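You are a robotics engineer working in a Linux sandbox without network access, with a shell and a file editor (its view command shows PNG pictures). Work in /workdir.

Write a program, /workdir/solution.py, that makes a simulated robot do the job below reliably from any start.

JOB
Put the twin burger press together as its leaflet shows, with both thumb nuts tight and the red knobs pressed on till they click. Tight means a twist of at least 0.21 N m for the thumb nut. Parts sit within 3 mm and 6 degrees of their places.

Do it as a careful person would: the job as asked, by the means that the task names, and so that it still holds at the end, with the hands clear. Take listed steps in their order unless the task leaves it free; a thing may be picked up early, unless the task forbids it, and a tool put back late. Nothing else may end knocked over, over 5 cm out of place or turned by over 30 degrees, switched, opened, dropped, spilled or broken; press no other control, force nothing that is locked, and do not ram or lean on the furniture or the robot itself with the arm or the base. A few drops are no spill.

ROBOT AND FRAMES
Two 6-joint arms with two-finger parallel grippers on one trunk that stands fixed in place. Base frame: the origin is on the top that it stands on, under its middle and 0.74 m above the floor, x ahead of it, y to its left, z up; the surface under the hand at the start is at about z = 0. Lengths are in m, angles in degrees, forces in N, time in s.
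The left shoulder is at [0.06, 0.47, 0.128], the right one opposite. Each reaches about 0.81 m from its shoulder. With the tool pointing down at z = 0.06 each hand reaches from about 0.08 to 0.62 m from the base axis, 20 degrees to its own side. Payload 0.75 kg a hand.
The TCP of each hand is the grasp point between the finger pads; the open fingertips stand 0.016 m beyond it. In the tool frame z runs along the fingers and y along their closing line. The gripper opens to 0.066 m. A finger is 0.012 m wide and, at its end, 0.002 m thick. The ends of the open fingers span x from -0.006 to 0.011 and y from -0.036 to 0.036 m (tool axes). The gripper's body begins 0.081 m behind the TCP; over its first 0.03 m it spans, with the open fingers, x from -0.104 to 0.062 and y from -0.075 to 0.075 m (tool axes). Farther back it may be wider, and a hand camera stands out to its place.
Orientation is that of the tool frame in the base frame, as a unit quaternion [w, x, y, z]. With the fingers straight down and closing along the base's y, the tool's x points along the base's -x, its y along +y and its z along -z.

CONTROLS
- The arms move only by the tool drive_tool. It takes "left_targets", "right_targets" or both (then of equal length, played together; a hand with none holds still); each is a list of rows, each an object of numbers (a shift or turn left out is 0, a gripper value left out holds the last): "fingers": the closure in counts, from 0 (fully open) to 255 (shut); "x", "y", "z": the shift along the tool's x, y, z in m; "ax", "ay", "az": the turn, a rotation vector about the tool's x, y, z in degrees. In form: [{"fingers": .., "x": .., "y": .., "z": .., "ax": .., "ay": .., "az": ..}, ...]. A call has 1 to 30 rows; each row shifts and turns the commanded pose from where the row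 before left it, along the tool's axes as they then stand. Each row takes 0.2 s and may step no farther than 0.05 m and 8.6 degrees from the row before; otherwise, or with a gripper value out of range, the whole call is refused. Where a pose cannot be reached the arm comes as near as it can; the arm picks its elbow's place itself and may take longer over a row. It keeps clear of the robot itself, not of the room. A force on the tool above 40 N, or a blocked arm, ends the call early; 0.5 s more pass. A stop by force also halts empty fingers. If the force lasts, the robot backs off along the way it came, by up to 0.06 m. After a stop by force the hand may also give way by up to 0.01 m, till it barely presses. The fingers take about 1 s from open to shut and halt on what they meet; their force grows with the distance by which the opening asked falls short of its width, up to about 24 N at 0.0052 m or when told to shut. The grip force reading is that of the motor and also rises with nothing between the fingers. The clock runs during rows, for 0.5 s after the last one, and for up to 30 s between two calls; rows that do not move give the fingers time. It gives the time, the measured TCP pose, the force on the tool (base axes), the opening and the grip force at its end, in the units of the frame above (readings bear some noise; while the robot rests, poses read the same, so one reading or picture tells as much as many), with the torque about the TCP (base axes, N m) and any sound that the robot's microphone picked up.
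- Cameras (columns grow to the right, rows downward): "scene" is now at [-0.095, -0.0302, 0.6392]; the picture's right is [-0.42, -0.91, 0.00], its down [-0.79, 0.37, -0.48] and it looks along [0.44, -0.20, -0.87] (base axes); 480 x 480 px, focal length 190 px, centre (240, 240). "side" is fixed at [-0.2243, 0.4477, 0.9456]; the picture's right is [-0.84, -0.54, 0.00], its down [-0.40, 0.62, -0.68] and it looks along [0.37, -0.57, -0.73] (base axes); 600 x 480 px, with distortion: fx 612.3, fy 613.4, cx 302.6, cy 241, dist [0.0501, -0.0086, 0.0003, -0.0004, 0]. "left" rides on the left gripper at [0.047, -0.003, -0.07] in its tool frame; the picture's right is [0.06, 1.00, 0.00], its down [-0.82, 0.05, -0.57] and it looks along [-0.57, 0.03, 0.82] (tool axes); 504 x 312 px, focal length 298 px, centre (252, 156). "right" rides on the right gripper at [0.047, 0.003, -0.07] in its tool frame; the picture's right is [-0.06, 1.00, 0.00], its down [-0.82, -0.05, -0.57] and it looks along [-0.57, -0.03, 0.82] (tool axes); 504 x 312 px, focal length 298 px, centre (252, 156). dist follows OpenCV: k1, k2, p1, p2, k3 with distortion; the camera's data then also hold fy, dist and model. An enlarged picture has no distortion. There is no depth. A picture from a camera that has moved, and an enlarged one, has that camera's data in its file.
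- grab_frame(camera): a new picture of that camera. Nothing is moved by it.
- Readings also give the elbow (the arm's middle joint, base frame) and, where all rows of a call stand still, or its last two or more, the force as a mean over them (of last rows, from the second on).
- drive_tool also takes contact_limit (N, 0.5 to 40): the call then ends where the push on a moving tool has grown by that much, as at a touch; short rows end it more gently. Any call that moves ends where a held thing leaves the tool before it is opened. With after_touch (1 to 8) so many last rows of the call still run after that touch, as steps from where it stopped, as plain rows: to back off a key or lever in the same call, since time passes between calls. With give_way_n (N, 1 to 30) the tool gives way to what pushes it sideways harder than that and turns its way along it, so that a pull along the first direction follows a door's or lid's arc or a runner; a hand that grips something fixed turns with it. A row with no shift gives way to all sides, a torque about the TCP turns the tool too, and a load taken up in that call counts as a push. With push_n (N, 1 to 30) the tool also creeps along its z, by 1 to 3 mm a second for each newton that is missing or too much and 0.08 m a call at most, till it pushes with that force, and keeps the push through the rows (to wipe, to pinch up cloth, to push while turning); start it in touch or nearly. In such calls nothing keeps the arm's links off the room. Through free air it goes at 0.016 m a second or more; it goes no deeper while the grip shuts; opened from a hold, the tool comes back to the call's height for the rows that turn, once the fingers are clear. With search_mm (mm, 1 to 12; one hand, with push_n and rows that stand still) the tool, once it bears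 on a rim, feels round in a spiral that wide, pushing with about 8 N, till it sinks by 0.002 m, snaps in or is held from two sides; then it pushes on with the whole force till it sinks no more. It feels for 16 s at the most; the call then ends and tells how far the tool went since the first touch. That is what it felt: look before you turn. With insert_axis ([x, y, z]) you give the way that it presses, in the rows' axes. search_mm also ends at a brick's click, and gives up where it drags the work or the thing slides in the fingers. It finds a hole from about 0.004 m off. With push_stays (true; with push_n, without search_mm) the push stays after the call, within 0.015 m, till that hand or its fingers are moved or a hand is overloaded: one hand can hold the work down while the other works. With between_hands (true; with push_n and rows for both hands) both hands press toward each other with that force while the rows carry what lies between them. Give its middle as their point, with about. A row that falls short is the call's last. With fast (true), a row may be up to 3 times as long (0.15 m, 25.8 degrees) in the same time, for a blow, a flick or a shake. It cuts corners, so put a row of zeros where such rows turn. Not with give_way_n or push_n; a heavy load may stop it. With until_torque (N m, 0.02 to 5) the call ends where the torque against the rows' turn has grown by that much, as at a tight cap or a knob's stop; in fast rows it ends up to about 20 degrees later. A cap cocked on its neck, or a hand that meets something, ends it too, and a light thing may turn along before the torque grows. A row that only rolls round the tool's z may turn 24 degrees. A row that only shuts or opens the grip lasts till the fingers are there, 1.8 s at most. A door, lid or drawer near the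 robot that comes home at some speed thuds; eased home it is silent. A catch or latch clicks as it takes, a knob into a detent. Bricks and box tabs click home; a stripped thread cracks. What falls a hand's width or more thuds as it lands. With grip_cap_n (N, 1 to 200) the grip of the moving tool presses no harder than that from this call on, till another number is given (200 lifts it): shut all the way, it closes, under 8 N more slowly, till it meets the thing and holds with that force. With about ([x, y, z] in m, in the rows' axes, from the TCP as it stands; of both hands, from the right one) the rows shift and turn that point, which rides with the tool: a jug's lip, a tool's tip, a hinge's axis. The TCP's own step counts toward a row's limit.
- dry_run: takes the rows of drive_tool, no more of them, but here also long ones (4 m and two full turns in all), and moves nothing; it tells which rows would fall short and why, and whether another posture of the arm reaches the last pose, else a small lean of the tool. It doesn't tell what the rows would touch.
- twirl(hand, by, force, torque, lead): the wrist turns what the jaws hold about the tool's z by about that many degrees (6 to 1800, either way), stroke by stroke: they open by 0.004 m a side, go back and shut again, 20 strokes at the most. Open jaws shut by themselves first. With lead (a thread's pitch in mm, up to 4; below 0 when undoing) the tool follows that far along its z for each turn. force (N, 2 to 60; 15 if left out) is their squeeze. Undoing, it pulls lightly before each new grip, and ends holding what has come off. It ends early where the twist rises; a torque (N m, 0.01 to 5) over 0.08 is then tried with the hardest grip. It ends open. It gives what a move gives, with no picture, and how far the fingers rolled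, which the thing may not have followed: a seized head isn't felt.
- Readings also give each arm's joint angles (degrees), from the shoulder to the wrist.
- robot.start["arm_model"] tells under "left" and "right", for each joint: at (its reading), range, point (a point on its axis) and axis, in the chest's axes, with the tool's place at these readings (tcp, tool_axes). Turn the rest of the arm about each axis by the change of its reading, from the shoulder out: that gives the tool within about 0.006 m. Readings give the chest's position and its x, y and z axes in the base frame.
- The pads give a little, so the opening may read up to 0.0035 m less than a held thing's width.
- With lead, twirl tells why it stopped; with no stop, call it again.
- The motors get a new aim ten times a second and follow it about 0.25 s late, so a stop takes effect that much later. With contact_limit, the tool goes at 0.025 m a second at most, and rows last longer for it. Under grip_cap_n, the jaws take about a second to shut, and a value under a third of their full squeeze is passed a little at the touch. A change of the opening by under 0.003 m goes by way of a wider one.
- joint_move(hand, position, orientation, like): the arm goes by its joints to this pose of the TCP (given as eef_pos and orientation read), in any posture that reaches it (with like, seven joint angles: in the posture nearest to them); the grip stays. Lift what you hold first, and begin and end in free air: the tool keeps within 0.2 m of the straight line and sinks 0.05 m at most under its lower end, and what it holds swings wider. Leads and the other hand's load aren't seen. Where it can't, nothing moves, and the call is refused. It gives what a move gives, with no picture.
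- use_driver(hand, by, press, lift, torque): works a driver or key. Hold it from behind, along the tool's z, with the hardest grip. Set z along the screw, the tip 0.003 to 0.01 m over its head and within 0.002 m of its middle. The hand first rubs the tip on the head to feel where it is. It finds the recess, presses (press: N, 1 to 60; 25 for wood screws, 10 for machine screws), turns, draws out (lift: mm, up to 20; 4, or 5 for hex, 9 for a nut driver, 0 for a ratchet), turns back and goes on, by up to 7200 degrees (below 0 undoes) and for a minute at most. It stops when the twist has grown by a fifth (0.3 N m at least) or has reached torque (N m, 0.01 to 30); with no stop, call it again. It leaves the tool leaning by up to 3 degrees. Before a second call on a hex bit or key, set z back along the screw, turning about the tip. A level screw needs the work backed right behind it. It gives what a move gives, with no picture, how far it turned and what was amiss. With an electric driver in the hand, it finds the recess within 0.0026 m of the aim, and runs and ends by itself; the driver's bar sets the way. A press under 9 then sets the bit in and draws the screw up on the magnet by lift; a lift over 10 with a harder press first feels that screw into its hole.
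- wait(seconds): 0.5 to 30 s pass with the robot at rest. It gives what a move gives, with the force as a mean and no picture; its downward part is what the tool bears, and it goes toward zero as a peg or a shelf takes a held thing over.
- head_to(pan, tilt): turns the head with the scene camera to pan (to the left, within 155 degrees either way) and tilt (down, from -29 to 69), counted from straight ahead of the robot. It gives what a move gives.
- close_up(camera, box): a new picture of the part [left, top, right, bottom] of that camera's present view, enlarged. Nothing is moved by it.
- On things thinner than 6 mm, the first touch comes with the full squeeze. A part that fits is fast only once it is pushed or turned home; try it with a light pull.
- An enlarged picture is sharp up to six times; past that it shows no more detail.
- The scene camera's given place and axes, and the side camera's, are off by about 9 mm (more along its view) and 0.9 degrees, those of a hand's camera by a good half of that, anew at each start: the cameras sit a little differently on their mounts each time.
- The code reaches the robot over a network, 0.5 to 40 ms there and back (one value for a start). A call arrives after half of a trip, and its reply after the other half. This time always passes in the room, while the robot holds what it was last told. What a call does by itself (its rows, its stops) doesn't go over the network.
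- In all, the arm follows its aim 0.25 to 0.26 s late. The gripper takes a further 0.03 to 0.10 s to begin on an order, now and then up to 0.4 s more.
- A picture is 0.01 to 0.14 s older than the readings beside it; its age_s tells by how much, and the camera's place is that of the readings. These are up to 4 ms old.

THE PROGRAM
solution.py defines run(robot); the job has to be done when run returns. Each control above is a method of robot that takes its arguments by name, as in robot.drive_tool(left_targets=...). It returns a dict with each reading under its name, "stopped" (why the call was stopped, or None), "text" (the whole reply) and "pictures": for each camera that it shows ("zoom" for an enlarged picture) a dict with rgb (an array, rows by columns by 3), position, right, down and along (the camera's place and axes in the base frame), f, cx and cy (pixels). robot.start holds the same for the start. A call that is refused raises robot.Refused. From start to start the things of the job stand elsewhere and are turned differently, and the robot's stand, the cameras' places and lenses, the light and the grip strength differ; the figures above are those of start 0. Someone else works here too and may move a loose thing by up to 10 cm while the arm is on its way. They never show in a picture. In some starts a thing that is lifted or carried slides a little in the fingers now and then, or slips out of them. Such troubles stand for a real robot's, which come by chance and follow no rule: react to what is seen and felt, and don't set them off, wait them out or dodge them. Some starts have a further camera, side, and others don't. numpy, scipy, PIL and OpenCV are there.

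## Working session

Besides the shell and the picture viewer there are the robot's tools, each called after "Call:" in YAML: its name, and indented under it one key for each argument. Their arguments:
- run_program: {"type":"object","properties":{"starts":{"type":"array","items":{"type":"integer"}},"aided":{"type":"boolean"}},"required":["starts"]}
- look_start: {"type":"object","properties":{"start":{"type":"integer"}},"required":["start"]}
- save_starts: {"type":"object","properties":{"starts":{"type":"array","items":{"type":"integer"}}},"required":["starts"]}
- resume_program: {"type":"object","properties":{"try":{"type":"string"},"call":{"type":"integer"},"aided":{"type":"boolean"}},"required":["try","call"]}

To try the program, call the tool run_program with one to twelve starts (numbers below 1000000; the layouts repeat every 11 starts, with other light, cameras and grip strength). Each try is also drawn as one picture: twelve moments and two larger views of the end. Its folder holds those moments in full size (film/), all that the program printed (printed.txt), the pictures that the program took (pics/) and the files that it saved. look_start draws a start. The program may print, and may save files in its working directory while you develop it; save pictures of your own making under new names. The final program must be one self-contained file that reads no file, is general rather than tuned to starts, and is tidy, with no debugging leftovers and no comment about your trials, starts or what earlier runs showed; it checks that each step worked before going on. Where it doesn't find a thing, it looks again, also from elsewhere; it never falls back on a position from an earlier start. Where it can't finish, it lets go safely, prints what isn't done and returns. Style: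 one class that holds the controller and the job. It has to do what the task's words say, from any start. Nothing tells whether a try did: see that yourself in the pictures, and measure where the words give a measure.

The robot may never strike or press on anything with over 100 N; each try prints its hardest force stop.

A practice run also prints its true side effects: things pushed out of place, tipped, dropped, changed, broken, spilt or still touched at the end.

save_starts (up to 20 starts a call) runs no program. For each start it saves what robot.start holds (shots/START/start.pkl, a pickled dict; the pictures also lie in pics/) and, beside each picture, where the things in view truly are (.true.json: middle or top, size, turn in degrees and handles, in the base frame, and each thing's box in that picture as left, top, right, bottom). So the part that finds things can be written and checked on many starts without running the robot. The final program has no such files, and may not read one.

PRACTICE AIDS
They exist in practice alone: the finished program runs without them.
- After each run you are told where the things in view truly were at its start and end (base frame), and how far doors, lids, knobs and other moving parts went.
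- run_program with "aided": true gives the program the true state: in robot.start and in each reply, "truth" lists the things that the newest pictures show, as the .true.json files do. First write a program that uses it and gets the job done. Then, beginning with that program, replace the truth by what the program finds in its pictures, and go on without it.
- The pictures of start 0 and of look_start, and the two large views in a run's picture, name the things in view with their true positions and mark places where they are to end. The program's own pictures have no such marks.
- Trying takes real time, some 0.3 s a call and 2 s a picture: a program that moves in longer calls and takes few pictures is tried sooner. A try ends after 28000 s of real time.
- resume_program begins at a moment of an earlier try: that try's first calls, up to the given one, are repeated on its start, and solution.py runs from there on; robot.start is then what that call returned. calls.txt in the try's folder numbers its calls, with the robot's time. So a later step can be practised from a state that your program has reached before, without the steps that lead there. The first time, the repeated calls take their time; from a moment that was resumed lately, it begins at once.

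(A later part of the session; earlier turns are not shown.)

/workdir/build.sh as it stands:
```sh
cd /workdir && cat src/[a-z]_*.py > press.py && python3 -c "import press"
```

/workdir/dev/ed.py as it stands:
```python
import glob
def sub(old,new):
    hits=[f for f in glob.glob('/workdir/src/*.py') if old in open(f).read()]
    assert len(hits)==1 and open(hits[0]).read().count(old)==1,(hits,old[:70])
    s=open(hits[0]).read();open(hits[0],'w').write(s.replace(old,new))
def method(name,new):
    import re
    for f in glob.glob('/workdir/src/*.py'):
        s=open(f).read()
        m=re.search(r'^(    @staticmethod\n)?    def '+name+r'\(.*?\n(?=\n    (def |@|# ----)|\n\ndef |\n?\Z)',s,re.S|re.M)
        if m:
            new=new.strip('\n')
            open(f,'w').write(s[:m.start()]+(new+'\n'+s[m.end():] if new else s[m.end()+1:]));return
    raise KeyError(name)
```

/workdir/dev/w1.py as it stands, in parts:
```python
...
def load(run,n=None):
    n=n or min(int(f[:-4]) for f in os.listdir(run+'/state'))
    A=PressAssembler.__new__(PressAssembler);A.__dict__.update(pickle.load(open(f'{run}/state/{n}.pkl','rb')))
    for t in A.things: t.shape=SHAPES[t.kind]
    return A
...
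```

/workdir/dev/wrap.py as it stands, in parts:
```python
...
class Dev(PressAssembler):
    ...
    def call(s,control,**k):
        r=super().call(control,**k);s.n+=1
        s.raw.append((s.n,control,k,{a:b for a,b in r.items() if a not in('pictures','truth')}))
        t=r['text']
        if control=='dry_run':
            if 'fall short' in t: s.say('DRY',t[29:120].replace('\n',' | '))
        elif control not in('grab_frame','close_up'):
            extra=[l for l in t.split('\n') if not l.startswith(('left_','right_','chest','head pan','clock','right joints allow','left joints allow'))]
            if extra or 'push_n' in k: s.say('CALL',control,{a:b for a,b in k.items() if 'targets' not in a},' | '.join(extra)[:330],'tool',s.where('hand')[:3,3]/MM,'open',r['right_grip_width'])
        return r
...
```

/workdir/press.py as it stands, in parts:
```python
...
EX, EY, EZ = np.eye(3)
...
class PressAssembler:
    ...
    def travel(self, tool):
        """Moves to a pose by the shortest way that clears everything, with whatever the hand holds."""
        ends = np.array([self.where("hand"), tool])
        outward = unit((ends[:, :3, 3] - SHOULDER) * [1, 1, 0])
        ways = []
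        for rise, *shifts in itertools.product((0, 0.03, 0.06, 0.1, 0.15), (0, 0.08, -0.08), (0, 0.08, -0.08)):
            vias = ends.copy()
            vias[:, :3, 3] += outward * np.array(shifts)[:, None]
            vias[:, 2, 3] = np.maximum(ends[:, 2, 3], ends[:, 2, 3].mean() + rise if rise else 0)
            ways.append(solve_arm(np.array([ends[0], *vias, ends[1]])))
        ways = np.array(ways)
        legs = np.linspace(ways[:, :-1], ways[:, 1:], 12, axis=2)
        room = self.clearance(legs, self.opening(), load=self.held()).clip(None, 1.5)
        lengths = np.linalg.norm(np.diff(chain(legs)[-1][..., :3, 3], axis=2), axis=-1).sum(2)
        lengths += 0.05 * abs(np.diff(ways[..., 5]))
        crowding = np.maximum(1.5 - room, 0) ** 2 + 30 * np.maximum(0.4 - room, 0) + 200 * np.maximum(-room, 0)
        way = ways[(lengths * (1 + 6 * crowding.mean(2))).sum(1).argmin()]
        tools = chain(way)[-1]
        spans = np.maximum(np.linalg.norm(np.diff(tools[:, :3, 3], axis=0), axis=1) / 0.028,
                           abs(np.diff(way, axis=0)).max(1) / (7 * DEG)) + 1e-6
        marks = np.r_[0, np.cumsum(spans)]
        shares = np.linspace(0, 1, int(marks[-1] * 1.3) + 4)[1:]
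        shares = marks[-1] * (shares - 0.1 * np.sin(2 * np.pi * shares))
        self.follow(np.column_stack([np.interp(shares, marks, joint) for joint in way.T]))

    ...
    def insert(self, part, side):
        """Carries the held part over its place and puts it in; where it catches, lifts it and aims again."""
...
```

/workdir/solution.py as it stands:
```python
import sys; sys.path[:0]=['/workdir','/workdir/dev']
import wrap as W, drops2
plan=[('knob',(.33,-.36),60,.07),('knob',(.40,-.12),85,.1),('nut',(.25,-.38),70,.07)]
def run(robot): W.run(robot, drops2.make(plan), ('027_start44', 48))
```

```bash
cd /workdir; W=170 dev/L 030_start44 | head -150
```

```text
 48 53.4 >> take knob
 50 55.1 choose q [29.5 12.6 114. -0. 53.4 0.] lean 0 room 1.40
 53 58.7 fit#19 knob ok 0.94 at [376.4 -290.7 -0.] d [1.8 1.6 -0.] tilt [-0. 0.] 
 57 61.6 fit#20 knob ok 0.96 at [376.4 -290.6 -0.] d [0. 0.2 -0.] tilt [-0. 0.] 
 67 73.8 fit#21 knob ok 0.90 at [374.8 -291.1 28.2] d [-0.1 -0.1 0.5] tilt [0.4 0.5] in hand [2.6 0. 27.] 1 
 72 86.1 FORGET knob
 72 86.1 DROPPED knob
 72 86.1 >> recover knob 1 knob
 74 88.3 >> back_off 0.046
 76 90.8 >> seek_on_press knob 1
 76 90.8 >> search
 85 98.2 fit#22 knob NO 0.70 at [354. -415.7 0.] d [0. 0. 0.] tilt [0. 0.] 
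 85 98.2 blots knob [358 -418 12] [218 185 12]
 85 98.2 >> examine knob
 86 98.2 choose q [9.8 -10.8 118.6 0. 72.2 -0.] lean 0 room 4.22
 90 101.9 choose q [7.4 -7.3 114.9 0. 72.3 -112.5] lean 0 room 4.68
 94 107.6 choose q [12.3 -7.3 114.9 -0. 72.3 112.5] lean 0 room 3.69
 98 118.0 try#23 knob n=87 15s 0.91 tilt 179 yaw -49 [362 -420 27] top 0.92
 98 118.0 LAY knob [362.3 -419.7 27.1] tilt 179 yaw -49
 98 118.0 >> take knob
 100 134.5 choose q [-7.4 -3.5 149.2 73.8 26.5 -112.9] lean 36 room 1.04
 104 144.1 fit#24 knob ok 0.84 0.83 at [362.3 -420.2 27.3] d [-0. -0.4 0.3] tilt [1.6 1.1] 
 108 147.0 fit#25 knob ok 0.85 0.85 0.85 at [362.3 -419.9 27.2] d [0. 0.3 -0.1] tilt [1.5 1.1] 
 119 161.8 fit#26 knob ok 0.88 at [351. -430.4 51.4] d [0.7 0.7 -0.1] tilt [1.4 1.] in hand [-6.4 0.1 -2.2] 145 
 119 161.8 >> set_aside knob
 120 161.8 choose q [20.6 8.7 135.9 -62.6 48. -50.3] lean 42 room 0.94
 124 170.3 fit#27 knob ok 0.91 at [384.3 -479.7 43.8] d [0.1 0.2 -0.4] tilt [28.2 -48.3] in hand [-6.8 -0.2 -2.] 144 
 129 178.6 >> let_go knob None
 131 180.8 >> back_off
 132 182.8 LAY knob [385.2 -483.1 20.] tilt 102 yaw -61
 132 182.8 FORGET knob
 133 183.9 >> examine knob
 134 183.9 choose q [-4.8 -15.2 123.5 0. 61.7 -0.] lean 10 room 0.85
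 138 188.9 choose q [-6.6 -0.8 106.7 0. 74.1 -131.8] lean 0 room 1.00
 143 196.7 choose q [-3. -0.8 106.7 -0. 74.1 131.8] lean 0 room 0.89
 148 210.6 try#28 knob n=87 15s 0.93 tilt 61 yaw -66 [377 -474 9] top 0.93
 148 210.6 LAY knob [377.1 -474.5 9.3] tilt 61 yaw -66
 148 210.6 >> take knob
 150 226.5 choose q [-6.2 7.9 121. 6.4 54.3 -124.5] lean 6 room 1.71
 151 230.7 CALL drive_tool {} stops so far: 1 | stopped in row 19 (right hand): the arm was blocked (hand on something outside) tool [319.3 -473.2 162.1] open 0.0659
 151 230.7 !! take the arm stopped: stopped in row 19 (right hand): the arm was blocked (hand on something outside)
 151 230.7 >> recover knob 1 knob
 152 232.0 CALL drive_tool {} stops so far: 1 tool [319.3 -473. 162.2] open 0.0659
 153 232.9 CALL drive_tool {} stops so far: 1 tool [319.3 -472.9 162.2] open 0.0659
 153 232.9 >> back_off 0.046
 154 234.4 CALL drive_tool {} stops so far: 1 tool [318.3 -472.7 170.4] open 0.0659
 155 235.3 CALL drive_tool {} stops so far: 1 tool [318.4 -472.7 170.8] open 0.0659
 155 235.3 >> search
 156 240.3 CALL drive_tool {} stops so far: 1 tool [340.9 -439.8 270.] open 0.0659
 157 240.3 >> take knob
 158 242.3 CALL drive_tool {} stops so far: 1 tool [341.2 -439.8 270.5] open 0.0659
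 159 242.3 choose q [-6.2 7.9 121. 6.4 54.3 -124.5] lean 6 room 1.70
 160 248.7 CALL drive_tool {} stops so far: 1 tool [387.7 -494.2 104.3] open 0.0659
 162 248.7 fit#29 knob ok 0.95 at [377.3 -474.3 8.5] d [0.2 0.2 -0.8] tilt [20.6 -45.6] 
 164 251.5 CALL drive_tool {} stops so far: 1 tool [383. -489.3 58.7] open 0.0659
 166 251.5 fit#30 knob ok 0.98 at [377.2 -474.5 8.7] d [-0.1 -0.2 0.2] tilt [20.7 -45.7] 
 167 252.8 CALL drive_tool {} stops so far: 1 tool [382.9 -488.9 57.9] open 0.05
 168 254.3 CALL drive_tool {} stops so far: 1 tool [384.6 -489.4 53.1] open 0.05
 169 256.0 CALL drive_tool {} stops so far: 1 tool [383.6 -488.9 46.3] open 0.05
 170 257.7 CALL drive_tool {} stops so far: 1 tool [384.1 -488.9 39.8] open 0.05
 171 259.4 CALL drive_tool {} stops so far: 1 tool [382.9 -487.4 33.5] open 0.05
 172 260.9 CALL drive_tool {} stops so far: 1 tool [381.5 -487.4 27.9] open 0.05
 173 262.2 CALL drive_tool {} stops so far: 1 tool [381.3 -487.3 27.7] open 0.0308
 174 264.1 CALL drive_tool {} stops so far: 1 tool [381.9 -489.8 56.] open 0.0308
 176 264.1 fit#31 knob ok 0.97 at [376.3 -477.3 37.1] d [0.1 0.3 0.1] tilt [20.6 -46.1] in hand [-11.6 -0.2 20.2] 56 
 176 264.1 >> set_aside knob
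 177 264.1 choose q [20.6 8.2 135.8 -62.2 48.3 -51.] lean 42 room 1.06
 178 268.6 CALL drive_tool {} stops so far: 1 tool [388.8 -488.6 51.4] open 0.0308
 180 268.6 fit#32 knob ok 0.96 at [391.8 -492.3 28.4] d [0. 0.2 -0.2] tilt [5.5 -13.4] in hand [-11.9 -0.3 20.3] 57 
 181 270.5 CALL drive_tool {} stops so far: 1 tool [386.2 -488. 46.2] open 0.0308
 182 272.2 CALL drive_tool {} stops so far: 1 tool [386.9 -487.6 39.1] open 0.0308
 183 273.9 CALL drive_tool {} stops so far: 1 tool [388.8 -487.4 34.6] open 0.0308
 184 275.6 CALL drive_tool {} stops so far: 1 tool [387.4 -488.5 28.5] open 0.0308
 185 277.1 CALL drive_tool {} stops so far: 1 tool [386.8 -487.6 26.4] open 0.0308
 186 278.4 CALL drive_tool {} stops so far: 1 tool [387.1 -487.8 26.1] open 0.0308
 186 278.4 >> let_go knob None
 187 279.5 CALL drive_tool {} stops so far: 1 tool [387.2 -488. 26.] open 0.0308
 188 280.6 CALL drive_tool {} stops so far: 1 tool [387.1 -488.2 26.] open 0.0448
 188 280.6 >> back_off
 189 282.5 CALL drive_tool {} stops so far: 1 tool [386. -488.1 47.9] open 0.0448
 189 282.5 LAY knob [389.7 -491.8 3.] tilt 14 yaw -64
 189 282.5 FORGET knob
 190 283.6 CALL drive_tool {} stops so far: 1 tool [386. -487.8 48.5] open 0.0656
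 190 283.6 >> examine knob
 191 283.6 choose q [-4.4 -15.8 123.3 0. 62.5 -0.] lean 10 room 0.95
 192 288.6 CALL drive_tool {} stops so far: 1 tool [355. -492.8 146.2] open 0.0656
 195 288.6 choose q [-6.7 -2.1 107.5 0. 74.6 -112.2] lean 0 room 0.91
 196 294.3 CALL drive_tool {} stops so far: 1 tool [395.7 -508.9 150.7] open 0.0656
 199 294.3 choose q [-2.6 -1.3 106.6 -0. 74.7 131.8] lean 0 room 0.98
 200 301.1 CALL drive_tool {} stops so far: 1 tool [322.1 -489.9 150.7] open 0.0656
 201 307.0 CALL drive_tool {} stops so far: 1 tool [400.8 -485.6 149.1] open 0.0656
 203 307.0 try#33 knob n=87 15s 0.91 tilt 15 yaw -87 [387 -486 2] top 0.92
 203 307.0 LAY knob [386.9 -485.9 2.5] tilt 15 yaw -87
 203 307.0 >> take knob
 204 323.5 CALL drive_tool {} stops so far: 1 tool [402.7 -485. 149.7] open 0.0656
 205 323.5 choose q [-6.9 7.2 121.6 7.5 52.5 -104.3] lean 6 room 1.42
 206 327.9 CALL drive_tool {} stops so far: 2, the hardest at 40 N | stopped in row 20 (right hand): the force on the tool passed its limit at 40 N (the readings are from
 206 327.9 !! take the arm stopped: stopped in row 20 (right hand): the force on the tool passed its limit at 40 N (the readings are from after the stop)
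 206 327.9 >> recover knob 1 knob
 207 329.2 CALL drive_tool {} stops so far: 2, the hardest at 40 N tool [318. -471.8 159.3] open 0.0656
 208 330.1 CALL drive_tool {} stops so far: 2, the hardest at 40 N tool [318. -471.8 159.3] open 0.0656
 208 330.1 >> back_off 0.046
 209 331.6 CALL drive_tool {} stops so far: 2, the hardest at 40 N tool [317.1 -471.8 167.8] open 0.0656
 210 332.5 CALL drive_tool {} stops so far: 2, the hardest at 40 N tool [317.3 -471.9 168.1] open 0.0656
 210 332.5 >> search
 211 337.3 CALL drive_tool {} stops so far: 2, the hardest at 40 N tool [340.3 -440. 270.4] open 0.0656
 212 337.3 >> take knob
 213 339.3 CALL drive_tool {} stops so far: 2, the hardest at 40 N tool [340.5 -439.9 270.8] open 0.0656
 214 339.3 choose q [-6.9 7.2 121.6 7.5 52.5 -104.3] lean 6 room 1.42
 215 344.9 CALL drive_tool {} stops so far: 2, the hardest at 40 N tool [388.6 -496.3 96.9] open 0.0656
 217 344.9 fit#34 knob ok 0.98 at [387.2 -485.8 1.7] d [0.4 0. -0.8] tilt [-1. -14.4] 
 219 347.7 CALL drive_tool {} stops so far: 2, the hardest at 40 N tool [387. -491.3 52.7] open 0.0656
 221 347.7 fit#35 knob ok 0.97 at [387.7 -485.7 1.] d [0.5 0.2 -0.6] tilt [-0.9 -11.3] 
 222 348.9 CALL drive_tool {} stops so far: 2, the hardest at 40 N tool [386.7 -490.7 52.3] open 0.0508
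 223 350.6 CALL drive_tool {} stops so far: 2, the hardest at 40 N tool [387. -489.5 45.6] open 0.0508
 224 352.3 CALL drive_tool {} stops so far: 2, the hardest at 40 N tool [388.3 -488.3 40.5] open 0.0508
 225 354.1 CALL drive_tool {} stops so far: 2, the hardest at 40 N tool [388.1 -487.7 35.5] open 0.0508
 226 355.8 CALL drive_tool {} stops so far: 2, the hardest at 40 N tool [387. -488.1 30.9] open 0.0508
 227 357.1 CALL drive_tool {} stops so far: 2, the hardest at 40 N tool [386.5 -488. 30.2] open 0.0305
 228 359.0 CALL drive_tool {} stops so far: 2, the hardest at 40 N tool [385.3 -490.2 57.4] open 0.0305
 230 359.0 fit#36 knob ok 1.00 at [385.1 -487.9 27.2] d [0.3 -0.1 -1.] tilt [-0.1 -9.9] in hand [1.2 -0.3 30.2] 4 
 230 359.0 >> set_aside knob
 231 359.0 choose q [-2.4 7.8 120.8 -4.2 51.3 -89.8] lean 3 room 1.67
 232 361.1 CALL drive_tool {} stops so far: 2, the hardest at 40 N tool [394.8 -497. 57.2] open 0.0305
 234 361.1 fit#37 knob ok 1.00 at [395.1 -500.8 27.3] d [-0.2 -0.9 0.2] tilt [-1.1 2.9] in hand [2.1 -0.2 30.] 1 
 235 363.0 CALL drive_tool {} stops so far: 2, the hardest at 40 N tool [394.3 -494.6 52.] open 0.0305
 236 364.7 CALL drive_tool {} stops so far: 2, the hardest at 40 N tool [392.7 -496. 45.] open 0.0305
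 237 366.4 CALL drive_tool {} stops so far: 2, the hardest at 40 N tool [393.9 -495.1 39.5] open 0.0305
 238 368.1 CALL drive_tool {} stops so far: 2, the hardest at 40 N tool [393.6 -495.3 34.1] open 0.0305
 239 369.6 CALL drive_tool {} stops so far: 2, the hardest at 40 N tool [394.3 -494.7 31.] open 0.0305
 239 369.6 >> let_go knob None
 240 370.7 CALL drive_tool {} stops so far: 2, the hardest at 40 N tool [394.3 -494.8 31.2] open 0.0305
 241 372.3 CALL drive_tool {} stops so far: 2, the hardest at 40 N tool [394.5 -494.8 31.2] open 0.0446
 241 372.3 >> back_off
 242 374.2 CALL drive_tool {} stops so far: 2, the hardest at 40 N tool [393.3 -495. 52.5] open 0.0446
 242 374.2 LAY knob [394.7 -498.4 1.1] tilt 3 yaw 114
 242 374.2 >> take knob
 243 375.5 CALL drive_tool {} stops so far: 2, the hardest at 40 N tool [394. -494.9 53.8] open 0.0656
 244 375.5 choose q [12.6 10. 117.9 0. 52.1 -39.7] lean 0 room 1.21
 245 378.9 CALL drive_tool {} stops so far: 2, the hardest at 40 N tool [398.9 -395. 92.1] open 0.0656
 247 378.9 fit#38 knob ok 0.89 at [399. -395. 0.] d [1.6 1.8 0.] tilt [-0. 0.] 
 249 381.8 CALL drive_tool {} stops so far: 2, the hardest at 40 N tool [402.5 -391.7 52.3] open 0.0656
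 251 381.8 fit#39 knob ok 0.94 at [399.2 -395.1 0.] d [0.2 -0. -0.] tilt [-0. 0.] 
 252 383.0 CALL drive_tool {} stops so far: 2, the hardest at 40 N tool [402.3 -391.6 51.2] open 0.0505
 253 384.7 CALL drive_tool {} stops so far: 2, the hardest at 40 N tool [401.4 -394.2 44.4] open 0.0505
 254 386.0 CALL drive_tool {} stops so far: 2, the hardest at 40 N tool [400.7 -392.9 41.7] open 0.0505
 255 387.7 CALL drive_tool {} stops so far: 2, the hardest at 40 N tool [401.6 -391.3 38.] open 0.0505
 256 389.4 CALL drive_tool {} stops so far: 2, the hardest at 40 N tool [401.4 -394.4 32.4] open 0.0505
 257 390.9 CALL drive_tool {} stops so far: 2, the hardest at 40 N tool [400. -390.5 27.2] open 0.0505
 258 392.3 CALL drive_tool {} stops so far: 2, the hardest at 40 N tool [399.2 -390.9 27.] open 0.0305
```

```bash
cd /workdir; sed -i "s/'right joints allow','left joints allow'))/'right joints allow','left joints allow','stops so far'))/" dev/wrap.py; cat dev/w1.py; tail -1 runs/030_start44/log.txt; python3 - <<'EOF'
import pickle,sys
sys.path[:0]=['/workdir','/workdir/dev']
raw=pickle.load(open('/workdir/runs/030_start44/raw.pkl','rb'))
for n,c,k,r in raw:
    if n in(151,206): print(n,r['text'][:1200] if n==151 else r['right_joint angles'], r['right_contact_force'])
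EOF
awk '$1>=149 && $1<=151' runs/030_start44/log.txt | cut -c1-200
```

```text
from off import *
import json,os
from replay import shot
def load(run,n=None):
    n=n or min(int(f[:-4]) for f in os.listdir(run+'/state'))
    A=PressAssembler.__new__(PressAssembler);A.__dict__.update(pickle.load(open(f'{run}/state/{n}.pkl','rb')))
    for t in A.things: t.shape=SHAPES[t.kind]
    return A
def hand_pics(A,run):
    raw=pickle.load(open(run+'/raw.pkl','rb'))
    pics=sorted((f for f in glob.glob(run+'/pics/*.json') if not os.path.basename(f).startswith('000') and 'true' not in f),key=lambda f:int(os.path.basename(f).split('_')[0]))
    last=None
    for n,c,a,r in raw:
        if 'right_eef_pos' in r: last=r
        if c in('grab_frame','close_up'):
            f=pics.pop(0)
            def get(f=f,last=last,cam=a['camera']):
                A.reading=last;return A.develop(shot(f),cam=='right')
            yield n,c,a['camera'],get
if __name__=='__main__':
  ims=[]
  for run in sorted(glob.glob('/workdir/runs/02[67]_*'))[:-1]:
    A=load(run)
    p=[g for n,c,cam,g in hand_pics(A,run) if c=='grab_frame' and cam=='right'][1]()
    v=A.table_view([p])
    res=[]
    for lo,hi in (0.15,0.3),(0.3,0.45),(0.15,0.45):
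        rows=(MAP_X>lo)&(MAP_X<hi)
        prof=v.wood[rows].sum(0)/np.maximum(v.covered[rows].sum(0),1)
        e=ndimage.gaussian_filter1d(prof,2,order=1)
        res.append(MAP_Y[(e*(abs(SHOULDER[1]-MAP_Y-.15)<.1)).argmax()])
    print(run[-2:],int(run[-2:])%11,f'{A.wall+.015:.3f}',np.round(np.array(res)/MM))
    if len(ims)<6: ims+= [p.rgb[...,::-1]]
  save(ims,2)
 508  804.4  errors [ 1.1  0.  -0.2  1.5  0.8 -1.3] [-4.8 -0.7 -0.8] wall 0.12603922422418712 real 682.8057706356049
151 clock: 230.7
left_eef_pos: [0.3966, 0.47, 0.2475]
left_orientation: [-0.003, 0.001, 1.0, 0.002]
left_contact_force: [-0.1, 0.0, -0.4]
left_ft_torque: [-0.03, 0.02, -0.02]
left_grip_width: 0.0659
left_gripper_force: 0.0
left_joint angles: [0.1, -4.1, 0.0, 91.1, -0.2, 93.3, -0.1]
left_elbow: [0.0981, 0.4699, 0.432]
right_eef_pos: [0.3211, -0.4828, 0.1609]
right_orientation: [0.001, 0.789, 0.614, 0.015]
right_contact_force: [-1.8, 2.0, 0.4]
right_ft_torque: [-0.34, -0.12, -0.17]
right_grip_width: 0.0659
right_gripper_force: 0.0
right_joint angles: [-3.6, -17.7, 0.0, 121.5, 1.1, 74.9, 100.2]
right_elbow: [0.025, -0.4681, 0.432]
right joints allow a turn about the tool's z of: [70.0, -270.0]
chest position: [-0.0001, -0.0001, 0.128]
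chest axes: [[1.0, 0.0, 0.0], [0.0, 1.0, 0.0], [0.0, 0.0, 1.0]]
head pan, tilt: [-30.0, 54.0]
stops so far: 1
stopped in row 19 (right hand): the arm was blocked (hand on something outside); the commanded pose is now the measured one [-1.8, 2.0, 0.4]
206 [-3.6, -17.9, 0.0, 122.2, 1.6, 74.4, 93.8] [0.3, 0.7, -0.5]
 149  226.5   grip 66 -> 65.9
 150  226.5   choose q [  -6.2    7.9  121.     6.4   54.3 -124.5] lean 6 room 1.71
 151  230.7   CALL drive_tool {} stops so far: 1 | stopped in row 19 (right hand): the arm was blocked (hand on something outside); the commanded pose is now the measured one tool [ 319.3 -473.2  162.
 151  230.7   move 58 to [ 386.1 -494.2  103.4] err [-66.8  21.   58.6] lag 0.0 F [-1.8  2.   0.4]
 151  230.7   !! take the arm stopped: stopped in row 19 (right hand): the arm was blocked (hand on something outside); the commanded pose is now the measured one
 151  230.7  >> recover knob 1 knob
```

View /workdir/runs/030_start44/film.png

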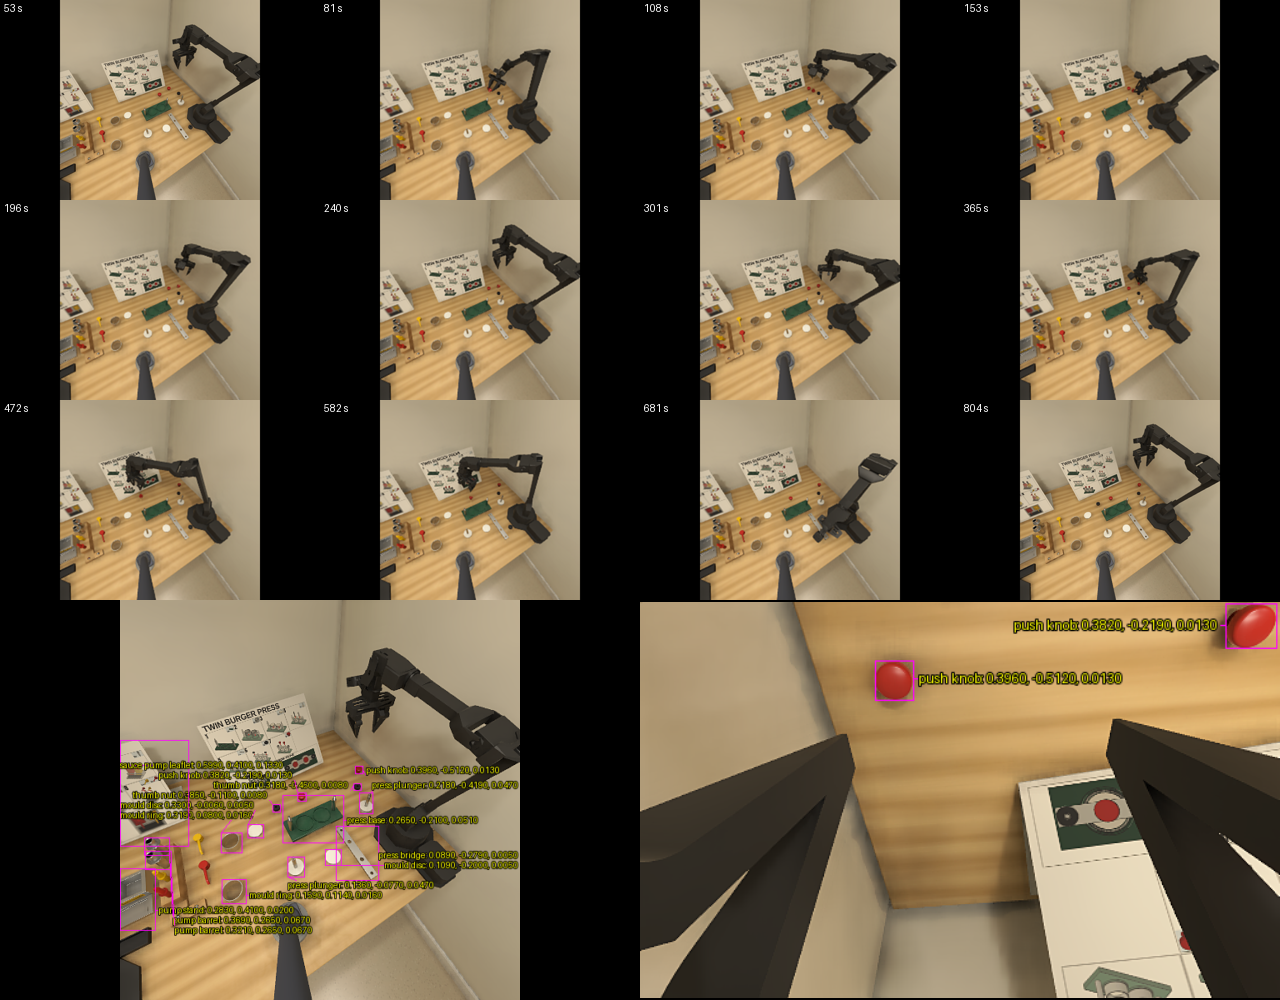

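```bash
cd /workdir; cat > tmp/e1.py <<'EOF'
import sys; sys.path.insert(0,'dev')
from ed import *
sub('''        for rise, *shifts in itertools.product((0, 0.03, 0.06, 0.1, 0.15), (0, 0.08, -0.08), (0, 0.08, -0.08)):
            vias = ends.copy()
            vias[:, :3, 3] += outward * np.array(shifts)[:, None]
''','''        for rise, off_wall, *shifts in itertools.product((0, 0.03, 0.06, 0.1, 0.15), (0, 0.06), *[(0, 0.08, -0.08)] * 2):
            vias = ends.copy()
            vias[:, :3, 3] += outward * np.array(shifts)[:, None] + off_wall * EY
''')
EOF
python3 tmp/e1.py; sh build.sh;  W=150 dev/L 030_start44 262 | grep -v -E "CALL|choose|back_off|let_go|fit#.* ok" | head -60
```

```text
 266 409.3 FORGET knob
 266 409.3 DROPPED knob
 266 409.3 >> recover knob 1 knob
 272 416.6 >> seek_on_press knob 1
 272 416.6 >> search
 281 426.3 fit#41 knob NO 0.72 at [428.3 -149.1 0.] d [0. 0. 0.] tilt [0. 0.] 
 281 426.3 blots knob [434 -150 12] [218 185 12]
 281 426.3 >> examine knob
 294 448.6 try#42 knob n=87 23s 0.85 tilt 179 yaw -102 [434 -148 26] top 0.92
 294 448.6 LAY knob [433.9 -148.5 25.9] tilt 179 yaw -102
 294 448.6 >> take knob
 321 503.6 >> set_aside knob
 338 532.8 LAY knob [374.9 -225.6 15.9] tilt 90 yaw 90
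 338 532.8 FORGET knob
 339 534.1 >> examine knob
 352 556.2 try#47 knob n=87 34s 0.85 tilt 91 yaw 90 [374 -226 16] top 0.85
 352 556.2 LAY knob [374.3 -225.8 15.7] tilt 91 yaw 90
 352 556.2 >> take knob
 373 604.3 >> set_aside knob
 385 623.7 LAY knob [374.6 -210.3 0.7] tilt 1 yaw 1
 385 623.7 >> take knob
 404 646.4 >> set_aside knob
 418 664.1 LAY knob [373.9 -206.6 0.5] tilt 0 yaw -97
 418 664.1 >> take nut
 444 703.8 FORGET nut
 444 703.8 DROPPED nut
 444 703.8 >> recover nut 1 nut
 448 709.1 >> seek_on_press nut 1
 448 709.1 >> search
 457 717.3 >> examine nut
 470 738.8 try#60 nut n=87 14s 0.93 tilt 1 yaw -89 [369 -116 0] top 0.93
 470 738.8 LAY nut [369.1 -116.1 0.3] tilt 1 yaw -89
 470 738.8 >> take nut
 489 775.8 >> set_aside nut
 503 793.6 LAY nut [372.2 -98.6 0.] tilt 0 yaw -168
 503 793.6 >> withdraw
 508 804.4 errors [1.1 0. -0.2 1.5 0.8 -1.3] [-4.8 -0.7 -0.8] wall 0.12603922422418712 real 682.8057706356049
```

```bash
cd /workdir; printf "import sys; sys.path.insert(0,'/workdir/dev')\nfrom wrap import run\n" > solution.py
```

```text
(no output)
```

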